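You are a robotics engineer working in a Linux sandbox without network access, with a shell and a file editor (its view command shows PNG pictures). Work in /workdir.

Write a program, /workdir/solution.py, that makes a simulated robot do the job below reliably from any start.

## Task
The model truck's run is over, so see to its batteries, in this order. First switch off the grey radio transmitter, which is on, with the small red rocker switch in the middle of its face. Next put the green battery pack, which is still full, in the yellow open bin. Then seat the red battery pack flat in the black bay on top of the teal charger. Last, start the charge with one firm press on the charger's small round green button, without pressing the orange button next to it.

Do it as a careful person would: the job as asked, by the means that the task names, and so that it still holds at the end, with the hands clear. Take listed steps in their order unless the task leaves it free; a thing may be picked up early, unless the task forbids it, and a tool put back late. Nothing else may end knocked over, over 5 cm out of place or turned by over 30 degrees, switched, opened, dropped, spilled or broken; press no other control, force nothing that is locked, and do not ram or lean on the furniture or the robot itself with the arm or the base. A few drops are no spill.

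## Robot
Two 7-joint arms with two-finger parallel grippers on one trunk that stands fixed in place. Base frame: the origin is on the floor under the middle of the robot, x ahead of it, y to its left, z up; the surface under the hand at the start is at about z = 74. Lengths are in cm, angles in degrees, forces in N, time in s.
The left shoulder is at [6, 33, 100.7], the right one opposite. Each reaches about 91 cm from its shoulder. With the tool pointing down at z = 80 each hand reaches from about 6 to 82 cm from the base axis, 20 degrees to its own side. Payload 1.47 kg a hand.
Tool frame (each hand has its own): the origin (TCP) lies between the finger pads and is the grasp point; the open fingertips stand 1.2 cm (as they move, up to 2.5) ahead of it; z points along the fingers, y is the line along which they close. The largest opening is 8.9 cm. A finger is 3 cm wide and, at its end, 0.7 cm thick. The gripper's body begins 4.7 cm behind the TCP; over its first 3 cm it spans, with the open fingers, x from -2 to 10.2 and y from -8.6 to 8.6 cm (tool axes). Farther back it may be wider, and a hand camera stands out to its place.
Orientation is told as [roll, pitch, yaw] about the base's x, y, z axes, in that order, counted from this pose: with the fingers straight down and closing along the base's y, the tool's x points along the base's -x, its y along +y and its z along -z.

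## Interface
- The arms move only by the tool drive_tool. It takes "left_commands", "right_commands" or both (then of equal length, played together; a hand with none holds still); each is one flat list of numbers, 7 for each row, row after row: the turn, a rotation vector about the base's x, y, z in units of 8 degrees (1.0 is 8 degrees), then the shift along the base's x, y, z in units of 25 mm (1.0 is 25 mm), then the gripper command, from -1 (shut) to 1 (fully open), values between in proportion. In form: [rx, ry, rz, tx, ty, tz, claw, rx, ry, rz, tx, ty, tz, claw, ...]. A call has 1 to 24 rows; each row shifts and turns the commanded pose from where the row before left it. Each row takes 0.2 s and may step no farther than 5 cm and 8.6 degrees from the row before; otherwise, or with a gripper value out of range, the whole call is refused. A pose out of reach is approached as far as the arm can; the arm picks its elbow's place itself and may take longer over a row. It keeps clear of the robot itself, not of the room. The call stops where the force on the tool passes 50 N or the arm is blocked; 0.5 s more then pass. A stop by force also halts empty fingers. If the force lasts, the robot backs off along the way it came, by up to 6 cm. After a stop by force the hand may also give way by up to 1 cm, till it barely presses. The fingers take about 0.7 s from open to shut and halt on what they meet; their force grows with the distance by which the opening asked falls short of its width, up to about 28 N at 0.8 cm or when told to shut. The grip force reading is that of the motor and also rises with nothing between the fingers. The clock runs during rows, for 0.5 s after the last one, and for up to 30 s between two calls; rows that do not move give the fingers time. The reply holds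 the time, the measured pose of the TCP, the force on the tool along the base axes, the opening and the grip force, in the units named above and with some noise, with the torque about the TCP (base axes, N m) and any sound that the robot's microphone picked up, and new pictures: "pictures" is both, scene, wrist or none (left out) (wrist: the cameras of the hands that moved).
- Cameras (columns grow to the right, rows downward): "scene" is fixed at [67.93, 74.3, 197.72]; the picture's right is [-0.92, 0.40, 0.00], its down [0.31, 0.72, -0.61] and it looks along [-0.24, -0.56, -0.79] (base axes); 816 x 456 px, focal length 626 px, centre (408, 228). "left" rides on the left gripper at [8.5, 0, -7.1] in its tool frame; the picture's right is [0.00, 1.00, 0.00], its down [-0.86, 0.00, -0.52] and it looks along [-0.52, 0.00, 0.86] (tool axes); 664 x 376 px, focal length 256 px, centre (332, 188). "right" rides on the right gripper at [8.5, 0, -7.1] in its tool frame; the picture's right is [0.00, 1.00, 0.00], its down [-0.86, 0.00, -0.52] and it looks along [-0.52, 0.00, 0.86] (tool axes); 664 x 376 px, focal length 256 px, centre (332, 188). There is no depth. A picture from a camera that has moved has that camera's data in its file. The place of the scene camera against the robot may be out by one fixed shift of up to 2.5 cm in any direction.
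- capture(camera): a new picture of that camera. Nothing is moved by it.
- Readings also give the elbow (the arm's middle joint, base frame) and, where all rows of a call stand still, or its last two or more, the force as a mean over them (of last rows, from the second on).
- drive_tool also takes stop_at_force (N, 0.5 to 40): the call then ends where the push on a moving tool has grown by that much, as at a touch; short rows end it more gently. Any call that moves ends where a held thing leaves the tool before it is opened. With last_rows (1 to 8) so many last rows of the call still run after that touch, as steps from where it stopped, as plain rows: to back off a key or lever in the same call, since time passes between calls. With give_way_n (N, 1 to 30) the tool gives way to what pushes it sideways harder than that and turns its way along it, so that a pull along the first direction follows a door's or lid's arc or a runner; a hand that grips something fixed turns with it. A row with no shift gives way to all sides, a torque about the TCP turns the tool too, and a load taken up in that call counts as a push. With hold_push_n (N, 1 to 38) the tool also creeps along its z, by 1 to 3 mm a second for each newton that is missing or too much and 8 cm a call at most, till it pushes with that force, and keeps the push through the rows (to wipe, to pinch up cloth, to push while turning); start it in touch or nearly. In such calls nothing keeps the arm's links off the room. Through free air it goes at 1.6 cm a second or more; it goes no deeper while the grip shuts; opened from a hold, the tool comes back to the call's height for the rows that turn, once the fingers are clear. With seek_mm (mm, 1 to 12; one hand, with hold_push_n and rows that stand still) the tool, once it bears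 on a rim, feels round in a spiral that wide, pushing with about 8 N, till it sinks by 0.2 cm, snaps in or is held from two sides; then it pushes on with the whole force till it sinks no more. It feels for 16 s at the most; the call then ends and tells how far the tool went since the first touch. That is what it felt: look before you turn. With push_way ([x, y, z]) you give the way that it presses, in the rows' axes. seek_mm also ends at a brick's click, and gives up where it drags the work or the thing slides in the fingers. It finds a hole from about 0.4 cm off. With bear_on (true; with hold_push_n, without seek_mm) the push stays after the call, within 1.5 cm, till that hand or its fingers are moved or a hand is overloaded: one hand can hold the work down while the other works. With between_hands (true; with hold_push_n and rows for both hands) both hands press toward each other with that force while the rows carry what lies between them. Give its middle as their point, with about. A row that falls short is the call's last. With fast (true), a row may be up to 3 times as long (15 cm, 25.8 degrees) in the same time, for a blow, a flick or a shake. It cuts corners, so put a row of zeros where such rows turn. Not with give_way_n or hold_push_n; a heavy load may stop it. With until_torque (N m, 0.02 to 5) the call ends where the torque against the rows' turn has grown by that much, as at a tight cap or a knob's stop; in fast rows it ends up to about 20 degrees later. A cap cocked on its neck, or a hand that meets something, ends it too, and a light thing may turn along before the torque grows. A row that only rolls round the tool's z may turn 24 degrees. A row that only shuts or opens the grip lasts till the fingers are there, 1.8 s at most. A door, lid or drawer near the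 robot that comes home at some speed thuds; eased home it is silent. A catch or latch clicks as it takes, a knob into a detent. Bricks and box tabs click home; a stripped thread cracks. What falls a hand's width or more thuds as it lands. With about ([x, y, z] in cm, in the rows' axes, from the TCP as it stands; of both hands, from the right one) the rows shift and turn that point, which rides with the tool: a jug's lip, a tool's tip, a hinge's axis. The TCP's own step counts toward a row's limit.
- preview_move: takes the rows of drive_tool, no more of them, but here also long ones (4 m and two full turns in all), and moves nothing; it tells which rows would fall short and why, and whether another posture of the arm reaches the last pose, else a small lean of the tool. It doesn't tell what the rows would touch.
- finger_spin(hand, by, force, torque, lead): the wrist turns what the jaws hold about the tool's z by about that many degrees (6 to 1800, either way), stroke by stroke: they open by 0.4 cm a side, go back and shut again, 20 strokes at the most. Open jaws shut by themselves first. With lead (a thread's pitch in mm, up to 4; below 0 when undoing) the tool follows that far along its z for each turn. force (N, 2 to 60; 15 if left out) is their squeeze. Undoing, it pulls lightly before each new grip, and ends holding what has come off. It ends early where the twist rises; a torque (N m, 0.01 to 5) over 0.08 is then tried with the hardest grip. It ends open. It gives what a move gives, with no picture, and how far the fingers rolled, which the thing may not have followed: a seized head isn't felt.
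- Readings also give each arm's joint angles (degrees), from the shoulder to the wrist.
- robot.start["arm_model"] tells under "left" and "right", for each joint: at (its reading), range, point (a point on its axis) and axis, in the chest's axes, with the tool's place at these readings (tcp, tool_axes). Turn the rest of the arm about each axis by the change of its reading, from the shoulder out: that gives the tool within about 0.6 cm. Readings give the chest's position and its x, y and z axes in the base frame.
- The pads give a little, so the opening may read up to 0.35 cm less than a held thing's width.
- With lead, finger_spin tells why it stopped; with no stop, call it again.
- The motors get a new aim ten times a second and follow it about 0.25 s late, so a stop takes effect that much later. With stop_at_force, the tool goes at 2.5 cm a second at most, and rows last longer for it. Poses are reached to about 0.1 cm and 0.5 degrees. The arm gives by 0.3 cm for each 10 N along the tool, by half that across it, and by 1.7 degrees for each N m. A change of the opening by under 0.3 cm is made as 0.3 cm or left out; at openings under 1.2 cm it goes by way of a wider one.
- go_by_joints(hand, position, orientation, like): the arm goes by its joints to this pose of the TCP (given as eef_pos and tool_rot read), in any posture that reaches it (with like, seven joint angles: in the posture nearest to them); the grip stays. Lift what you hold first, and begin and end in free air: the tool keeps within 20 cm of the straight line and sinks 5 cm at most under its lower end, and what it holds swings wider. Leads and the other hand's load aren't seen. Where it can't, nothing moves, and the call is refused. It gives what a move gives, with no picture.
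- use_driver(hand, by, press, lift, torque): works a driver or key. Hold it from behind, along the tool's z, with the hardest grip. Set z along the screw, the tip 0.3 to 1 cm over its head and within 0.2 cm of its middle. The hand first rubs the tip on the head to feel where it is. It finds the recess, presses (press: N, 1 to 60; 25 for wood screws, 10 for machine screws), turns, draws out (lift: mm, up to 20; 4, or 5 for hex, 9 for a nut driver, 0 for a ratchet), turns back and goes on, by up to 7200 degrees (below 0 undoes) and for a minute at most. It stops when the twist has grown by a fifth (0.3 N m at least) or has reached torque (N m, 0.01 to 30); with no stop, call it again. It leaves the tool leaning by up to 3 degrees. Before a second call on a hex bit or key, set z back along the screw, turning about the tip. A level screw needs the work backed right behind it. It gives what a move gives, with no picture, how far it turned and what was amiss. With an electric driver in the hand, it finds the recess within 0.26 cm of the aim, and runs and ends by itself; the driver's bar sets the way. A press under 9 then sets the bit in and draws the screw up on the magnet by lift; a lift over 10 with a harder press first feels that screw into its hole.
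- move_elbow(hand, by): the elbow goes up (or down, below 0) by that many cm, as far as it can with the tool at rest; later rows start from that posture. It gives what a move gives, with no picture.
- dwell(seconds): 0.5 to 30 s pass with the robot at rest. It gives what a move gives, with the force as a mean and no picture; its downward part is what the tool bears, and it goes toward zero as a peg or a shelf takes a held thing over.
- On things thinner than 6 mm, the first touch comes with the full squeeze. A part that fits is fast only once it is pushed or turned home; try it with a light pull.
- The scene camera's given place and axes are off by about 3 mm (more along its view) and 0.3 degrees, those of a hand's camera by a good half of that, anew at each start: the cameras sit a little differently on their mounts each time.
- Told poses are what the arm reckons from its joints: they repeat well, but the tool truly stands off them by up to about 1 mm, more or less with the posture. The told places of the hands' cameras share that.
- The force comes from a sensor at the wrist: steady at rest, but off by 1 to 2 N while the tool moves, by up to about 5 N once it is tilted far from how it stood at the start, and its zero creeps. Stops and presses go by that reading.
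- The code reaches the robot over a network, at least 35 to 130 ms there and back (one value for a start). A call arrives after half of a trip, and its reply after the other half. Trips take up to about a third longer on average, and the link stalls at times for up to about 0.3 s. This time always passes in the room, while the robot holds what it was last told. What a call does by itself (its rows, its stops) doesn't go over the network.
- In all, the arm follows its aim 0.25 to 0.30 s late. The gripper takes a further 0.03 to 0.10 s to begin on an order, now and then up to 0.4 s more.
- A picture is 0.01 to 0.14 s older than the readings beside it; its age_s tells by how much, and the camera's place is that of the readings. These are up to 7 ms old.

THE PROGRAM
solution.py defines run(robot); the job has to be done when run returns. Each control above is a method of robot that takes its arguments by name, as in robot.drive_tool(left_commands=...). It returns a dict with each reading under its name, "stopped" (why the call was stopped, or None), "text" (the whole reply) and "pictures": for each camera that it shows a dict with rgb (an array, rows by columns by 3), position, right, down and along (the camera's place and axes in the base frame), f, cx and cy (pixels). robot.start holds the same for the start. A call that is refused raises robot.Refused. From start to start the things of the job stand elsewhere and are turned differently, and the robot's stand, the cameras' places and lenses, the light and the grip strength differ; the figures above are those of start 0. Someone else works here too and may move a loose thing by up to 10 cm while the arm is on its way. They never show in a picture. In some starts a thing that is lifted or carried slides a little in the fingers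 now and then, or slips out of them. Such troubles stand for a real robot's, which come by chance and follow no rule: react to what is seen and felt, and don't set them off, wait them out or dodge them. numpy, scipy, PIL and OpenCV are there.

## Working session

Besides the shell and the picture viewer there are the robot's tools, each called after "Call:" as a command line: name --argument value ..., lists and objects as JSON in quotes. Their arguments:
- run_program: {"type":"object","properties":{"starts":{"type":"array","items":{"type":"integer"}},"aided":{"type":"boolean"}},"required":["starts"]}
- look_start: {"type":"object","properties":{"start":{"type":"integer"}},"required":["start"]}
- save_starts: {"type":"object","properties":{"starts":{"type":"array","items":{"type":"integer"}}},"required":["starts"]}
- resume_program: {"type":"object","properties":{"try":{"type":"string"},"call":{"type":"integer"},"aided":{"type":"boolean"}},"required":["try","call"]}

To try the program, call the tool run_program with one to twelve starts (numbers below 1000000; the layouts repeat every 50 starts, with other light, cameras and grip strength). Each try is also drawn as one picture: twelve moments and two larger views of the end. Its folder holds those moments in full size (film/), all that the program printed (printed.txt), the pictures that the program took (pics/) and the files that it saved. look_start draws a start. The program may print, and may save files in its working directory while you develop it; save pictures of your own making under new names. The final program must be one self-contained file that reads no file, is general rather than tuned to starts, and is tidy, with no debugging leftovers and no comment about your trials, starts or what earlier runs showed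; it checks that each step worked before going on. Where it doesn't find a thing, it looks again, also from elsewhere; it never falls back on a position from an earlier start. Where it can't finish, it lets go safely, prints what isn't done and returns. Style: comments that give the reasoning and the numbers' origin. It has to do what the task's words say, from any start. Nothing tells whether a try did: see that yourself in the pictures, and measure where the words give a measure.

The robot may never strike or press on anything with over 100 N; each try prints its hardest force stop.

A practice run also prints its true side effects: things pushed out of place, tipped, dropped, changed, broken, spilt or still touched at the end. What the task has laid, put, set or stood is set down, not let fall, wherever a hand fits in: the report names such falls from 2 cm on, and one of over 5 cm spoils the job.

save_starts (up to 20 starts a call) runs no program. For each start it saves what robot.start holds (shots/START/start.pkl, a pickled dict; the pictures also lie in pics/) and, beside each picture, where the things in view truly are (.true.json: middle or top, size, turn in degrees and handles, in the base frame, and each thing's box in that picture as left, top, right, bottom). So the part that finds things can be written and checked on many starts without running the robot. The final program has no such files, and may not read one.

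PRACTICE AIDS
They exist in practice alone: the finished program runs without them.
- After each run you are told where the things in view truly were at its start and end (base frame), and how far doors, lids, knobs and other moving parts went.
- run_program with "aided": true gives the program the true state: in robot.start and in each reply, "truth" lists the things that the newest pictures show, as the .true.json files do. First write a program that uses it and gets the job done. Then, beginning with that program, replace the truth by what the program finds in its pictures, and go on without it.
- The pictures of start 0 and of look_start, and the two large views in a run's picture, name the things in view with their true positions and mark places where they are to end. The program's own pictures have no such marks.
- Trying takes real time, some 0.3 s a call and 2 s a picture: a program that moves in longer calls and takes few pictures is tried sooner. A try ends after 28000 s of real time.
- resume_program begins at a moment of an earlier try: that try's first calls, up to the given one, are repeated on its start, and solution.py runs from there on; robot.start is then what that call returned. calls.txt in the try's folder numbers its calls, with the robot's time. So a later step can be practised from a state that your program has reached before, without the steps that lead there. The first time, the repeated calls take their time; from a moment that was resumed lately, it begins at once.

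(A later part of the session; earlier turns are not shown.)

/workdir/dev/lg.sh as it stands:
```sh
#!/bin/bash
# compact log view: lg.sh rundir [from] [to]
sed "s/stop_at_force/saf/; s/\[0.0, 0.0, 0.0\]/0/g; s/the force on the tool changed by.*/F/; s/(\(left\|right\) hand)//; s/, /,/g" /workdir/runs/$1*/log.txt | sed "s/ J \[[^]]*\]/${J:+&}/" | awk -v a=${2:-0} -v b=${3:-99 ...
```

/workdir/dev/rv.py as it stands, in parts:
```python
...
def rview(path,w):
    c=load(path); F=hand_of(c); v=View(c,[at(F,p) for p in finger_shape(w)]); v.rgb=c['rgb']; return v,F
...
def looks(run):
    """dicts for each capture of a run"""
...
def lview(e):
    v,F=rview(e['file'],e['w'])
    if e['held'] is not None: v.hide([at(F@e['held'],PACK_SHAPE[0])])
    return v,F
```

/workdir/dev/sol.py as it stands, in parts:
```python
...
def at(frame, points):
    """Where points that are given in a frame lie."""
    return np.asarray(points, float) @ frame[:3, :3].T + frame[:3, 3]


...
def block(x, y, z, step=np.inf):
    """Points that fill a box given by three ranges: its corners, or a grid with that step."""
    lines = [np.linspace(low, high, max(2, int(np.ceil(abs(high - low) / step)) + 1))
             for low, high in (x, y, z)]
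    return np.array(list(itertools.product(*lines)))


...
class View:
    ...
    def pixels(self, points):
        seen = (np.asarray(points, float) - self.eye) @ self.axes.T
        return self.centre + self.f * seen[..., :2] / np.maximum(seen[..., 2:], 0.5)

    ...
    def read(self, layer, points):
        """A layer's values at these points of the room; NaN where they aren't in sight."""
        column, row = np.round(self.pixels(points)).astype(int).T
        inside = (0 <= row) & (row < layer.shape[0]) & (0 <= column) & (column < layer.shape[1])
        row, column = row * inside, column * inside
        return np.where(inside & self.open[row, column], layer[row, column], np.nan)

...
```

```bash
cd /workdir; dev/lg.sh 021 0 330 175 | grep -E "see (bin|green|red)|SETBACK|INJECT|> (pick|set_|slide|survey)|text|held|thud|: F" | grep -v False | cut -c1-165| head -150
```

```text
[0 0s] > survey
[3 3s]   see green pack (31.47 -20.76 75.20|111.0 0.0 0.0) q0.88 [31.5,-20.0,75.2]/111.0/0 [39.1,-7.4,75.2]/111.0/0
[3 3s]   see red pack (39.07 -7.79 75.20|111.9 0.0 0.0) q0.87 [31.5,-20.0,75.2]/111.0/0 [39.1,-7.4,75.2]/111.0/0
[3 3s]   see bin (31.60 20.38 74.00|-138.4 0.0 0.0) q0.85 [31.8,20.5,80.2]/-48.0/0
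[7 8s]   see green pack (31.50 -20.03 75.20|110.9 0.0 0.0) q0.92 [31.5,-20.0,75.2]/111.0/0 [39.1,-7.4,75.2]/111.0/0
[7 8s]   see red pack (38.87 -7.61 75.70|111.6 0.0 90.0) q0.83 [31.5,-20.0,75.2]/111.0/0 [39.1,-7.4,75.2]/111.0/0
[7 8s]   see bin (31.85 20.67 74.00|-138.3 0.0 0.0) q0.76 [31.8,20.5,80.2]/-48.0/0
[14 17s]    r 18 {'saf': 5} [42.48,-24.32,81.03] [0.1,0.1,-89.5] F [0.2,-0.3,1.1] w 0.0 heard: click stopped in row 9 : F
[23 26s]    r 17 {'saf': 6} [42.58,-24.29,80.63] [-0.1,0.0,-89.1] F [0.2,-0.1,0.3] w 0.0 heard: click stopped in row 12 : F
[30 34s]   see bin (31.85 20.38 74.00|-138.4 0.0 0.0) q0.88 [31.8,20.5,80.2]/-48.0/0
[30 34s] > pick green pack
[33 37s]   see green pack (31.71 -20.22 75.20|111.2 0.0 0.0) q0.94 [31.5,-20.0,75.2]/111.0/0 [39.1,-7.4,75.2]/111.0/0
[33 37s]   see red pack (39.51 -7.31 75.20|111.8 0.0 0.0) q0.95 [31.5,-20.0,75.2]/111.0/0 [39.1,-7.4,75.2]/111.0/0
[37 39s]   see green pack (31.62 -20.04 75.20|111.0 0.0 0.0) q0.91 [31.5,-20.0,75.2]/111.0/0 [39.1,-7.4,75.2]/111.0/0
[39 44s]   see green pack (31.58 -20.06 75.20|110.8 0.0 0.0) q0.89 [31.5,-20.0,75.2]/111.0/0 [39.1,-7.4,75.2]/111.0/0
[42 47s]   held (0.03 -0.09 -1.17|-0.0 0.0 -0.0) q0.98
[44 51s]    l 18  [35.98,7.92,90.5] [0.2,0.2,163.7] F [0.3,-0.5,0.4] w 4.64 heard: thud
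[45 52s] INJECT green pack 15
[45 52s] SETBACK in carry injected slip
[49 57s]   see bin (36.10 27.50 74.00|-138.9 0.0 0.0) q0.83 [35.9,27.5,80.2]/-49.0/0
[52 59s]   see bin (35.79 27.25 74.00|-138.6 0.0 0.0) q0.88 [35.9,27.5,80.2]/-49.0/0
[52 59s] > pick green pack
[55 64s]   see green pack (35.80 3.18 75.20|154.7 0.0 0.0) q0.92 [35.5,3.3,75.2]/154.0/0 [39.1,-7.4,75.2]/111.0/0
[58 65s]   see green pack (35.75 3.29 75.20|154.5 0.0 0.0) q0.97 [35.5,3.3,75.2]/154.0/0 [39.1,-7.4,75.2]/111.0/0
[58 65s]   see red pack (39.40 -7.61 75.20|111.7 0.0 0.0) q0.86 [35.5,3.3,75.2]/154.0/0 [39.1,-7.4,75.2]/111.0/0
[62 67s]   see green pack (35.56 3.38 75.20|154.6 0.0 0.0) q0.91 [35.5,3.3,75.2]/154.0/0 [39.1,-7.4,75.2]/111.0/0
[64 72s]   see green pack (35.66 3.25 75.20|155.0 0.0 0.0) q0.85 [35.5,3.3,75.2]/154.0/0 [39.1,-7.4,75.2]/111.0/0
[67 74s]   held (-0.10 -0.06 -1.22|0.0 -1.0 -0.0) q0.93
[69 77s]    l 12  [38.0,19.96,90.47] [0.2,0.0,-177.7] F [0.4,-0.3,0.2] w 4.64 heard: thud
[70 79s] INJECT green pack 12
[70 79s] SETBACK in carry injected slip
[74 84s]   see bin (35.79 27.25 74.00|-138.6 0.0 0.0) q0.89 [35.9,27.5,80.2]/-49.0/0
[74 84s] > pick green pack
[77 88s]   see green pack (43.42 15.50 78.60|170.1 0.0 90.0) q0.84 [42.2,14.9,75.2]/170.0/0 [39.1,-7.4,75.2]/111.0/0
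[80 90s]   see green pack (42.44 14.92 75.20|169.7 0.0 0.0) q0.96 [42.2,14.9,75.2]/170.0/0 [39.1,-7.4,75.2]/111.0/0
[80 90s]   see red pack (39.25 -7.61 75.20|111.5 0.0 0.0) q0.91 [42.2,14.9,75.2]/170.0/0 [39.1,-7.4,75.2]/111.0/0
[84 92s]   see green pack (42.34 14.91 75.20|169.6 0.0 0.0) q0.96 [42.2,14.9,75.2]/170.0/0 [39.1,-7.4,75.2]/111.0/0
[86 97s]   see green pack (42.18 14.94 75.20|170.1 0.0 0.0) q0.84 [42.2,14.9,75.2]/170.0/0 [39.1,-7.4,75.2]/111.0/0
[89 99s]   held (1.41 -0.00 -1.51|0.0 -1.5 0.0) q0.82
[92 102s]   held (1.36 0.01 -1.31|-0.0 -1.7 0.0) q0.97
[92 102s]   see bin (36.04 27.63 74.00|-137.5 0.0 0.0) q0.90 [35.9,27.5,80.2]/-49.0/0
[95 110s]    l 18 {'saf': 3.0} [34.54,26.1,77.1] [0.1,-0.1,-165.3] F [0.2,-0.2,0.5] w 3.39 stopped in row 10 : F
[100 118s]   see bin (35.79 27.25 74.00|-138.3 0.0 0.0) q0.89 [35.9,27.5,80.2]/-49.0/0
[105 124s]   text corr 1.00
[105 124s] > pick red pack
[109 128s]   see red pack (39.15 -7.47 75.20|111.4 0.0 0.0) q0.96 [33.1,25.7,75.6]/-165.0/0 [39.1,-7.4,75.2]/111.0/0
[113 129s]   see red pack (39.20 -7.54 75.20|111.5 0.0 0.0) q0.85 [33.1,25.7,75.6]/-165.0/0 [39.1,-7.4,75.2]/111.0/0
[115 134s]   see red pack (39.14 -7.45 75.20|111.4 0.0 0.0) q0.92 [33.1,25.7,75.6]/-165.0/0 [39.1,-7.4,75.2]/111.0/0
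[118 137s]   held (0.05 -0.04 -2.37|0.0 -0.2 -0.0) q0.99
[121 141s] INJECT red pack 24
[121 141s] SETBACK in carry injected slip
[125 144s]   text corr 0.98
[125 144s] > pick red pack
[129 148s]   see red pack (51.01 -12.95 75.20|174.9 0.0 0.0) q0.89 [33.1,25.7,75.6]/-165.0/0 [51.0,-12.9,75.2]/175.0/180
[132 152s]   see red pack (50.84 -12.94 75.20|174.8 0.0 0.0) q0.93 [33.1,25.7,75.6]/-165.0/0 [51.0,-12.9,75.2]/175.0/180
[136 153s]   see red pack (50.93 -12.95 75.20|175.0 0.0 0.0) q0.87 [33.1,25.7,75.6]/-165.0/0 [51.0,-12.9,75.2]/175.0/180
[138 158s]   see red pack (50.93 -12.90 75.20|174.8 0.0 0.0) q0.85 [33.1,25.7,75.6]/-165.0/0 [51.0,-12.9,75.2]/175.0/180
[141 160s]   held (-0.04 0.06 -2.57|0.0 2.0 -0.0) q0.91
[144 165s] INJECT red pack 15
[144 165s] SETBACK in carry injected slip
[148 170s]   text corr 0.97
[148 170s] > pick red pack
[152 174s]   see red pack (62.54 -12.32 75.20|36.7 0.0 0.0) q0.85 [33.1,25.7,75.6]/-165.0/0 [62.5,-12.2,75.2]/-144.0/180
[155 176s]   see red pack (62.43 -12.33 75.20|36.1 0.0 0.0) q0.88 [33.1,25.7,75.6]/-165.0/0 [62.5,-12.2,75.2]/-144.0/180
[159 178s]   see red pack (62.54 -12.28 75.20|36.2 0.0 0.0) q0.80 [33.1,25.7,75.6]/-165.0/0 [62.5,-12.2,75.2]/-144.0/180
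[161 183s]   see red pack (62.51 -12.32 75.20|37.0 0.0 0.0) q0.79 [33.1,25.7,75.6]/-165.0/0 [62.5,-12.2,75.2]/-144.0/180
[164 185s]   held (0.05 0.05 -2.24|0.0 3.5 -0.0) q0.74
[164 185s] > set_down
[167 193s]    r 17 {'saf': 3.0} [44.14,-5.9,77.89] [0.0,-3.5,-128.8] F [0.2,0.5,-0.3] w 3.65 stopped in row 6 : F
[173 202s]   text corr 0.97
[173 202s] > pick red pack
[177 206s]   see red pack (44.07 -6.03 75.20|52.2 0.0 0.0) q0.92 [33.1,25.7,75.6]/-165.0/0 [44.0,-6.0,75.2]/-128.0/180
[181 208s]   see red pack (43.90 -6.09 75.20|52.1 0.0 0.0) q0.88 [33.1,25.7,75.6]/-165.0/0 [44.0,-6.0,75.2]/-128.0/180
[183 213s]   see red pack (43.99 -5.98 75.20|52.0 0.0 0.0) q0.84 [33.1,25.7,75.6]/-165.0/0 [44.0,-6.0,75.2]/-128.0/180
[186 215s]   held (0.12 -0.05 -2.27|-0.0 0.0 0.0) q0.90
[189 221s] INJECT red pack 10
[189 221s] SETBACK in carry injected slip
[193 225s]   text corr 0.98
[193 225s] > pick red pack
[197 229s]   see red pack (73.61 -11.09 75.20|22.3 0.0 0.0) q0.90 [33.1,25.7,75.6]/-165.0/0 [73.6,-11.0,75.2]/-158.0/180
[200 232s]   see red pack (73.56 -11.12 75.20|22.4 0.0 0.0) q0.91 [33.1,25.7,75.6]/-165.0/0 [73.6,-11.0,75.2]/-158.0/180
[204 234s]   see red pack (73.54 -11.14 75.20|22.4 0.0 0.0) q0.80 [33.1,25.7,75.6]/-165.0/0 [73.6,-11.0,75.2]/-158.0/180
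[206 238s]   see red pack (73.53 -11.11 75.20|23.0 0.0 0.0) q0.74 [33.1,25.7,75.6]/-165.0/0 [73.6,-11.0,75.2]/-158.0/180
[209 241s]   held (0.25 0.11 -2.49|0.0 2.0 -0.0) q0.78
[209 241s] > set_down
[212 251s]    r 17 {'saf': 3.0} [46.23,0.29,77.91] [0.2,-2.3,-136.3] F [0.1,0.0,-1.3] w 3.65 stopped in row 9 : F
[218 260s]   text corr 0.97
[218 260s] > pick red pack
[222 265s]   see red pack (46.44 -0.22 75.20|45.9 0.0 0.0) q0.94 [33.1,25.7,75.6]/-165.0/0 [46.4,-0.1,75.2]/-134.0/180
[226 267s]   see red pack (46.38 -0.22 75.20|45.7 0.0 0.0) q0.90 [33.1,25.7,75.6]/-165.0/0 [46.4,-0.1,75.2]/-134.0/180
[228 271s]   see red pack (46.47 -0.09 75.20|45.4 0.0 0.0) q0.82 [33.1,25.7,75.6]/-165.0/0 [46.4,-0.1,75.2]/-134.0/180
[231 273s]   held (0.09 -0.00 -2.33|0.0 0.5 -0.0) q0.90
[234 280s] INJECT red pack 7
[234 280s] SETBACK in carry injected slip
[238 284s]   text corr 0.97
[238 284s] > pick red pack
[242 288s]   see red pack (71.15 -11.77 75.20|46.1 0.0 0.0) q0.61 [33.1,25.7,75.6]/-165.0/0 [71.2,-11.7,75.2]/-134.0/180
[245 290s]   see red pack (71.13 -11.78 75.20|46.4 0.0 0.0) q0.89 [33.1,25.7,75.6]/-165.0/0 [71.2,-11.7,75.2]/-134.0/180
[249 292s]   see red pack (71.15 -11.78 75.20|46.9 0.0 0.0) q0.86 [33.1,25.7,75.6]/-165.0/0 [71.2,-11.7,75.2]/-134.0/180
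[251 296s]   see red pack (71.13 -11.81 75.20|46.5 0.0 0.0) q0.85 [33.1,25.7,75.6]/-165.0/0 [71.2,-11.7,75.2]/-134.0/180
[254 299s]   held (1.33 0.01 -2.17|0.0 2.0 -0.0) q0.86
[257 304s] INJECT red pack 4.5
[257 304s] SETBACK in carry injected slip
[261 308s]   text corr 0.98
[261 308s] > pick red pack
[267 313s]   see red pack (73.88 -10.81 75.20|18.8 0.0 0.0) q0.93 [33.1,25.7,75.6]/-165.0/0 [73.8,-10.8,75.2]/19.0/180
[271 320s]   see red pack (73.78 -11.09 75.70|18.1 0.0 90.0) q0.66 [33.1,25.7,75.6]/-165.0/0 [73.8,-10.8,75.2]/19.0/180
[275 324s]   see red pack (73.66 -10.86 75.20|19.1 0.0 0.0) q0.81 [33.1,25.7,75.6]/-165.0/0 [73.8,-10.8,75.2]/19.0/180
[277 329s]   see red pack (73.62 -10.81 75.20|18.3 0.0 0.0) q0.73 [33.1,25.7,75.6]/-165.0/0 [73.8,-10.8,75.2]/19.0/180
[281 333s]   see red pack (73.71 -10.84 75.20|18.7 0.0 0.0) q0.90 [33.1,25.7,75.6]/-165.0/0 [73.8,-10.8,75.2]/19.0/180
[285 335s]   see red pack (73.70 -10.88 75.20|19.0 0.0 0.0) q0.77 [33.1,25.7,75.6]/-165.0/0 [73.8,-10.8,75.2]/19.0/180
[287 340s]   see red pack (73.66 -10.85 75.20|19.1 0.0 0.0) q0.74 [33.1,25.7,75.6]/-165.0/0 [73.8,-10.8,75.2]/19.0/180
[290 343s]   held (0.26 0.15 -2.58|-0.0 2.0 -0.0) q0.77
[290 343s] > set_down
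[293 354s]    r 18 {'saf': 3.0} [46.17,0.31,77.85] [0.1,-1.9,-140.9] F [0.4,0.5,-0.3] w 3.65 stopped in row 10 : F
[299 363s]   text corr 0.98
[299 363s] > pick red pack
[303 368s]   see red pack (46.16 0.31 75.20|39.2 0.0 0.0) q0.94 [33.1,25.7,75.6]/-165.0/0 [46.2,0.4,75.7]/39.0/168
[307 370s]   see red pack (46.08 0.32 75.20|39.3 0.0 0.0) q0.87 [33.1,25.7,75.6]/-165.0/0 [46.2,0.4,75.7]/39.0/168
[309 375s]   see red pack (46.04 0.32 75.20|39.0 0.0 0.0) q0.88 [33.1,25.7,75.6]/-165.0/0 [46.2,0.4,75.7]/39.0/168
[312 377s]   held (0.09 -0.04 -2.19|0.0 0.5 0.0) q0.92
[316 383s]   held (0.06 -0.04 -2.27|0.0 -0.8 -0.0) q0.93
[318 389s]    r 24 {'saf': 3.0} [73.64,-23.09,82.14] [-0.1,0.9,-90.1] F [0.0,0.7,0.2] w 3.39 stopped in row 18 : F
[325 396s]   text corr 0.99
[325 396s] > pick red pack
[329 399s]   see red pack (73.52 -23.10 79.75|89.9 0.0 0.0) q0.86 [33.1,25.7,75.6]/-165.0/0 [73.5,-23.1,79.7]/90.0/180
```

```bash
cd /workdir; dev/lg.sh 021 9 24 175; dev/lg.sh 021 42 49 175; dev/lg.sh 021 118 121 175;  dev/lg.sh 015_start15 43 54 220
cd dev; cat > q2.py <<'E'
from rv import *
import sys
run=glob.glob('/workdir/runs/'+sys.argv[1]+'*')[0]
Ls={e['n']:e for e in looks(run)}
ims=[cv2.imread(Ls[int(n)]['file']) for n in sys.argv[2:]]
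for im,n in zip(ims,sys.argv[2:]): cv2.putText(im,n,(5,20),0,0.7,(0,255,255),2)
if len(ims)%2: ims.append(ims[0]*0)
cv2.imwrite('q1.png',np.vstack([np.hstack(ims[i:i+2]) for i in range(0,len(ims),2)]))
E
python q2.py 021 109 132 303 325
```

```text
[9 12s]    r 14  [43.53,-26.53,88.04] [-0.4,0.1,-89.6] F [0.0,-0.1,-0.3] w 0.0 
[10 12s]   see transmitter (43.56 -24.29 74.00|0.5 0.0 0.0) q0.82 [43.4,-24.2,78.0]/12.0/
[11 13s]    r 3  [42.57,-24.22,82.5] [0.0,0.1,-89.5] F [0.2,0.4,0.0] w 0.0 
[12 13s]   see transmitter (43.60 -23.99 74.00|1.3 0.0 0.0) q0.78 [43.4,-24.2,78.0]/12.0/
[13 14s]    r 3 {'saf': 3.0} [42.5,-24.35,81.48] [0.1,0.1,-89.5] F [0.1,0.2,0.2] w 0.0 
[14 17s]    r 18 {'saf': 5} [42.48,-24.32,81.03] [0.1,0.1,-89.5] F [0.2,-0.3,1.1] w 0.0 heard: click stopped in row 9 : F
[15 18s]    r 3  [42.49,-24.34,85.03] [0.2,0.1,-89.5] F [0.1,0.3,0.0] w 0.0 
[16 19s]    r 3  [42.47,-24.28,92.04] [0.2,0.1,-89.5] F [0.0,-0.4,0.2] w 0.0 
[18 20s]    r 3  [43.66,-26.53,87.99] [0.1,0.0,-88.6] F [0.4,0.2,0.0] w 0.0 
[19 20s]   see transmitter (43.57 -24.29 74.00|1.0 0.0 0.0) q0.82 [43.5,-24.2,78.0]/12.0/
[20 22s]    r 3  [42.5,-24.32,82.52] [-0.1,0.0,-89.1] F [0.3,0.1,-0.1] w 0.0 
[21 22s]   see transmitter (43.57 -24.02 74.00|1.0 0.0 0.0) q0.76 [43.5,-24.2,78.0]/12.0/
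[22 23s]    r 3 {'saf': 3.0} [42.53,-24.28,81.43] [-0.1,0.0,-89.1] F [0.2,0.0,0.0] w 0.0 
[23 26s]    r 17 {'saf': 6} [42.58,-24.29,80.63] [-0.1,0.0,-89.1] F [0.2,-0.1,0.3] w 0.0 heard: click stopped in row 12 : F
[24 27s]    r 3  [42.55,-24.28,84.57] [0.0,0.0,-89.1] F [0.3,0.2,-0.4] w 0.0 
[24 27s] > green_stowed
[24 27s] > look_into_bin
[42 47s]   held (0.03 -0.09 -1.17|-0.0 0.0 -0.0) q0.98
[43 47s] > carry
[44 51s]    l 18  [35.98,7.92,90.5] [0.2,0.2,163.7] F [0.3,-0.5,0.4] w 4.64 heard: thud
[45 52s]    l 1  [35.96,7.96,90.46] [0.2,0.2,163.7] F [0.2,-0.3,0.1] w 0.0 
[45 52s] INJECT green pack 15
[45 52s] SETBACK in carry injected slip
[45 52s] > green_stowed
[45 52s] > look_into_bin
[46 53s]    l 1  [35.94,7.89,92.03] [0.2,0.3,163.7] F [0.0,0.1,0.1] w 0.0 
[48 57s]    l 17  [28.41,17.38,101.9] [-0.3,-0.3,41.7] F [0.2,-0.4,0.0] w 8.87 
[49 57s]   see bin (36.10 27.50 74.00|-138.9 0.0 0.0) q0.83 [35.9,27.5,80.2]/-49.0/0
[118 137s]   held (0.05 -0.04 -2.37|0.0 -0.2 -0.0) q0.99
[119 137s] > carry
[120 140s]    r 11  [54.12,-14.0,88.77] [-0.1,0.5,-77.2] F [0.1,0.3,0.1] w 4.64 
[121 141s]    r 1  [54.1,-14.03,88.76] [0.4,0.4,-77.2] F [-0.1,0.0,0.1] w 0.0 
[121 141s] INJECT red pack 24
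[121 141s] SETBACK in carry injected slip
[121 141s] > red_seated
[121 141s] > read_display
[43 50s] > carry
[44 55s]    l 21  [35.83,18.45,92.0] [-0.5,0.3,93.1] F [0.0,0.1,-1.5] w 3.4 
[45 55s]   held (0.25 0.16 -2.94|0.0 -2.2 -0.0) q0.98
[45 55s]   see bin (31.93 11.60 74.00|-114.4 0.0 0.0) q0.80 [34.4,16.4,80.2]/155.0/0
[46 55s] > carry
[47 57s]    l 5  [33.07,13.61,92.02] [0.2,0.0,93.7] F [0.0,0.2,-1.5] w 3.4 
[48 57s]   held (0.25 0.19 -2.96|0.0 -1.7 -0.0) q0.97
[48 57s]   see bin (35.10 9.79 74.00|-165.2 0.0 0.0) q0.46 [34.4,16.4,80.2]/155.0/0
[49 60s]    l 8  [33.06,13.61,106.06] [0.2,0.1,93.7] F [0.0,0.1,0.0] w 0.0 heard: thud stopped in row 8 : the held thing left the tool; the commanded pose is now the measured one
[49 60s] SLIPPED in stow_green
[49 60s] > after_slip
[49 60s] > stow_green
[49 60s] > pick green pack
[49 60s] > locate green pack
[51 62s]    l 6  [32.83,16.16,91.99] [-0.1,0.1,93.6] F [-0.1,0.1,-0.2] w 5.4 
[52 62s]   see green pack (34.41 15.39 75.20|106.1 0.0 0.0) q0.77 [34.7,14.9,75.6]/-73.0/0 [33.9,-25.1,75.2]/-4.0/0
[52 62s] > locate bin
[54 64s]    l 6  [31.37,10.23,102.02] [0.1,-0.2,65.5] F [-0.1,0.2,-0.2] w 5.4 
```

View /workdir/dev/q1.png

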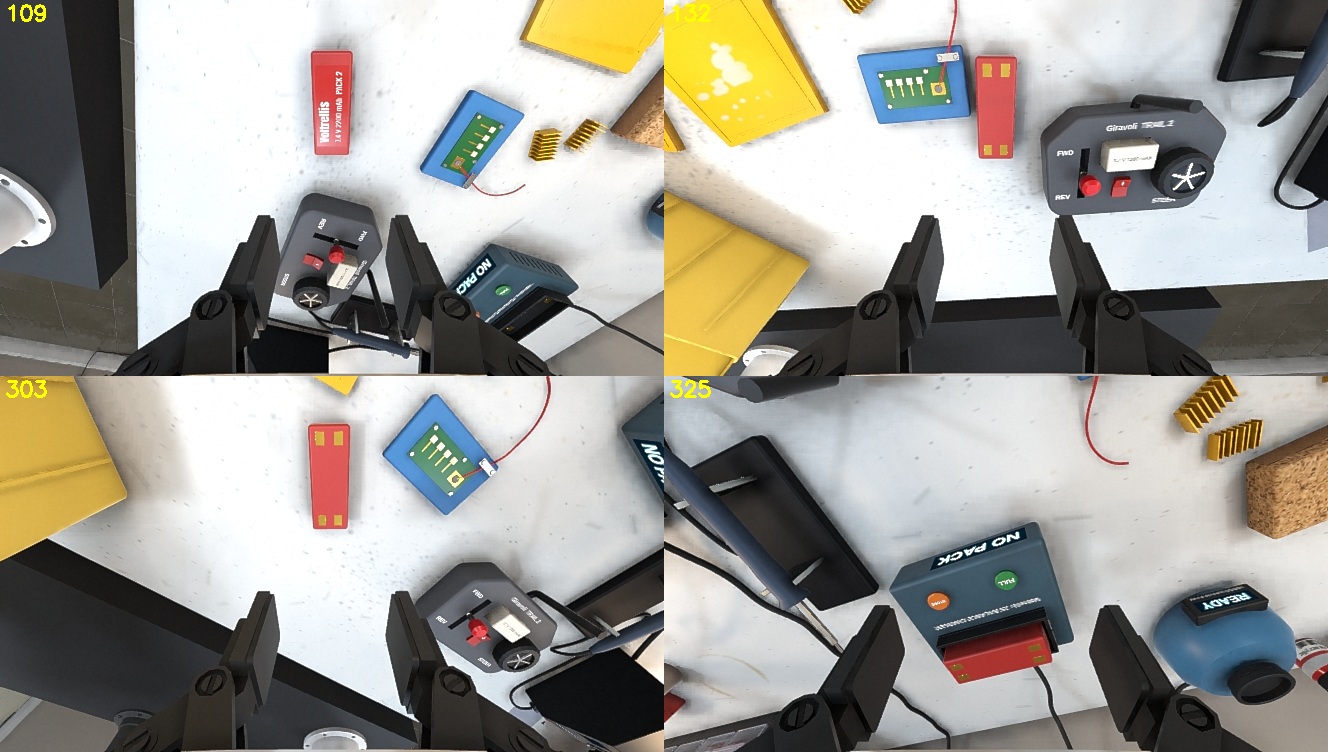

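```bash
cd /workdir/dev; cat > q3.py <<'E'
from rv import *
ims=[]
for r,ns in (('021',(10,12,132)),('017',(10,12,66)),('020_start16',(10,12,53)),('020_start11',(10,12))):
    run=glob.glob('/workdir/runs/'+r+'*')[0]
    Ls={e['n']:e for e in looks(run)}
    T=Ls[10]['sees']['transmitter'][0][0]
    for n in ns:
        v,F=lview(Ls[n])
        g=np.mgrid[-5:8:0.04,-9:8:0.04]
        P=np.stack([T[0]-g[0]+3,T[1]-g[1]-1,np.full(g[0].shape,78.0)],-1)
        px=v.pixels(P).astype(np.float32)
        im=cv2.remap(v.rgb,px[...,0],px[...,1],cv2.INTER_CUBIC)[...,::-1].copy()
        cv2.putText(im,'%s %d'%(r,n),(5,20),0,0.6,(0,255,255),2); ims.append(im)
ims.append(ims[0]*0)
cv2.imwrite('q1.png',np.vstack([np.hstack(ims[i:i+3]) for i in range(0,12,3)]))
E
python q3.py
```

```text
(no output)
```

View /workdir/dev/q1.png

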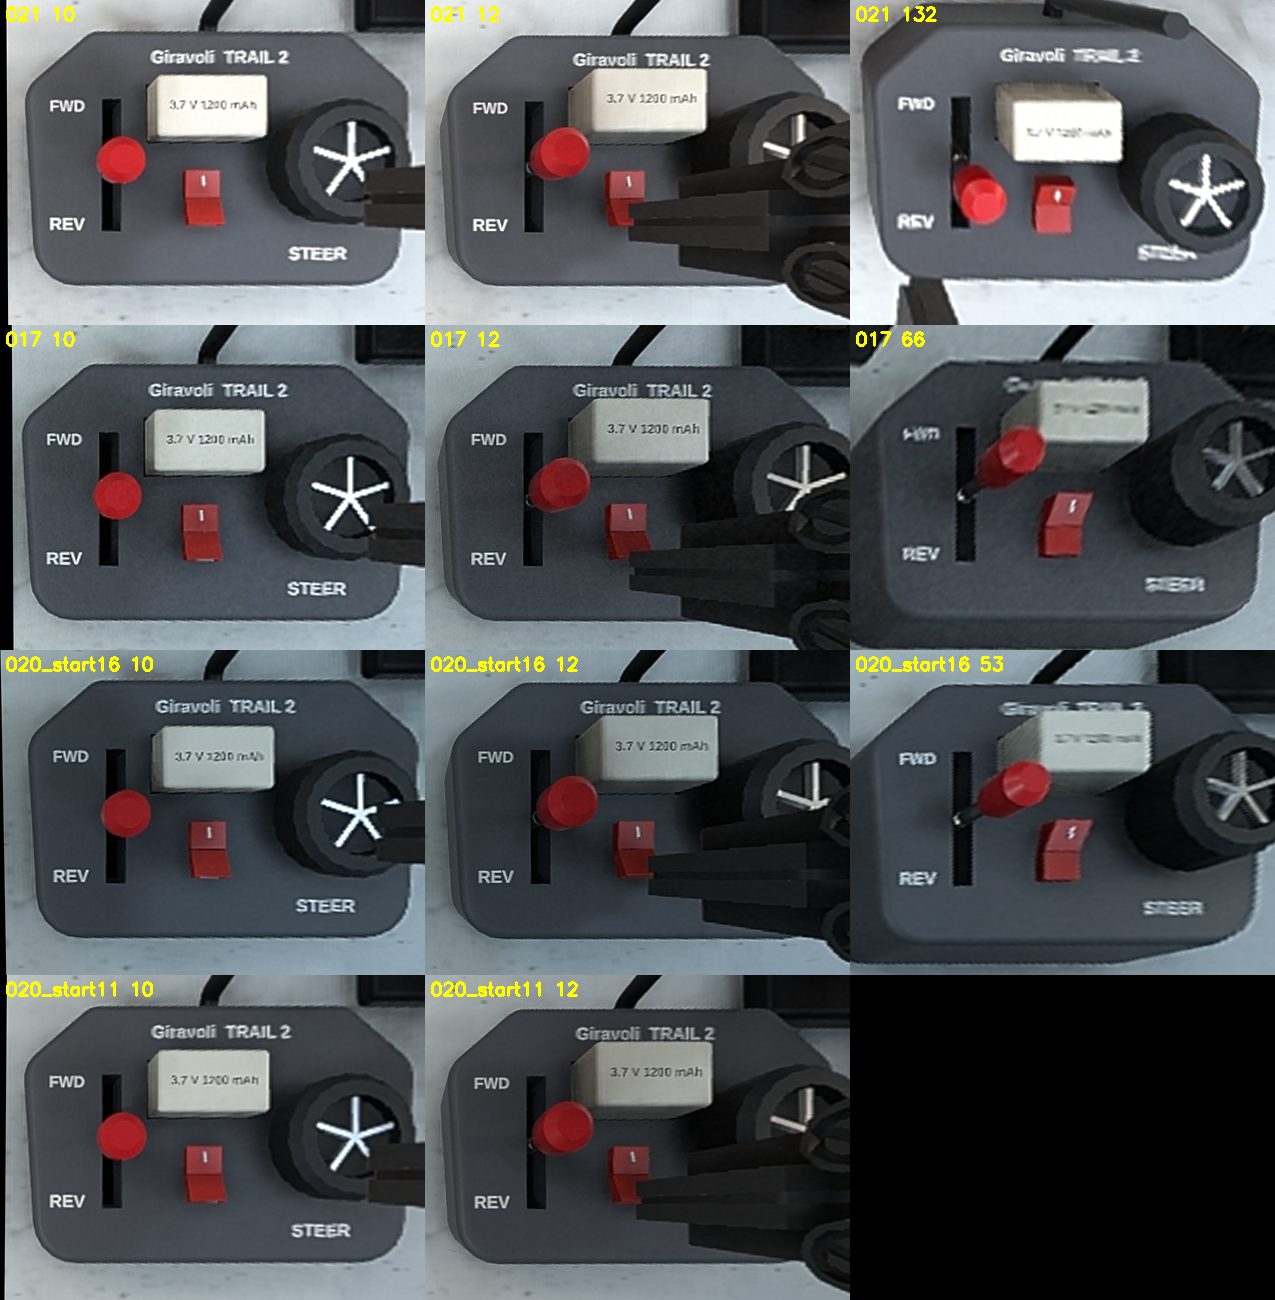

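```bash
cd /workdir; dev/lg.sh 015_start15 54 100 150 | grep -v "see \|> locate" | head -50; cat runs/015_start15/printed.txt | tail -5; ls runs/015_start15
```

```text
[54 64s]    l 6  [31.37,10.23,102.02] [0.1,-0.2,65.5] F [-0.1,0.2,-0.2] w 5.4 
[57 66s]    l 4  [33.89,15.59,102.01] [-0.3,0.1,64.9] F [-0.2,-0.1,-0.1] w 5.4 
[58 66s] > slide_out green pack
[59 70s]    swing l [32.02,45.9,110.05] [0.1,-0.1,109.9] 
Stopped: the hand doesn't fit round the green pack. Not done: putting the green pack in the bin, seating the red pack, starting the charge.
calls 59 clock 70.2
calls.txt
film
film.png
log.txt
pics
printed.txt
solution.py
```

```bash
cd /workdir/dev; cat > q4.py <<'E'
from rv import *
run=glob.glob('/workdir/runs/021*')[0]
Ls={e['n']:e for e in looks(run)}
ims=[]
for n in (118,141,186,231,254,312):
    e=Ls[n]; v,F=rview(e['file'],e['w']); P=F@e['held']
    g=np.mgrid[-5:5:0.025,-2.4:2.4:0.025]
    px=v.pixels(at(P,np.stack([g[0],g[1],np.full(g[0].shape,1.2)],-1))).astype(np.float32)
    im=cv2.remap(v.rgb,px[...,0],px[...,1],cv2.INTER_CUBIC)[...,::-1].copy()
    for x in (-3.6,3.6):
        for y in (-.8,.8):
            cv2.drawMarker(im,(int((y+2.4)*40),int((x+5)*40)),(0,255,0),0,8)
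    pts=at(P,block((-3.6,3.6),(-.8,.8),(1.2,1.2)))[::2]
    print(n,np.round(v.read(v.hue,pts)),np.round(v.read(v.chroma,pts),2),np.round(v.read(v.value,pts),2))
    ims.append(im)
cv2.imwrite('q1.png',np.hstack(ims))
E
python q4.py
```

```text
118 [2. 2. 3. 1.] [0.51 0.42 0.36 0.42] [0.68 0.58 0.73 0.73]
141 [44. 44. 42. 42.] [0.26 0.29 0.35 0.35] [0.38 0.42 0.5  0.51]
186 [46. 48. 47. 59.] [0.4  0.46 0.56 0.32] [0.62 0.75 0.99 1.09]
231 [45. 47. 45. 49.] [0.37 0.4  0.45 0.57] [0.56 0.63 0.73 1.05]
254 [51. 49. 61. 54.] [0.64 0.58 0.4  0.3 ] [1.13 0.99 1.15 1.09]
312 [44. 44. 42. 45.] [0.34 0.27 0.4  0.44] [0.5  0.4  0.61 0.72]
```

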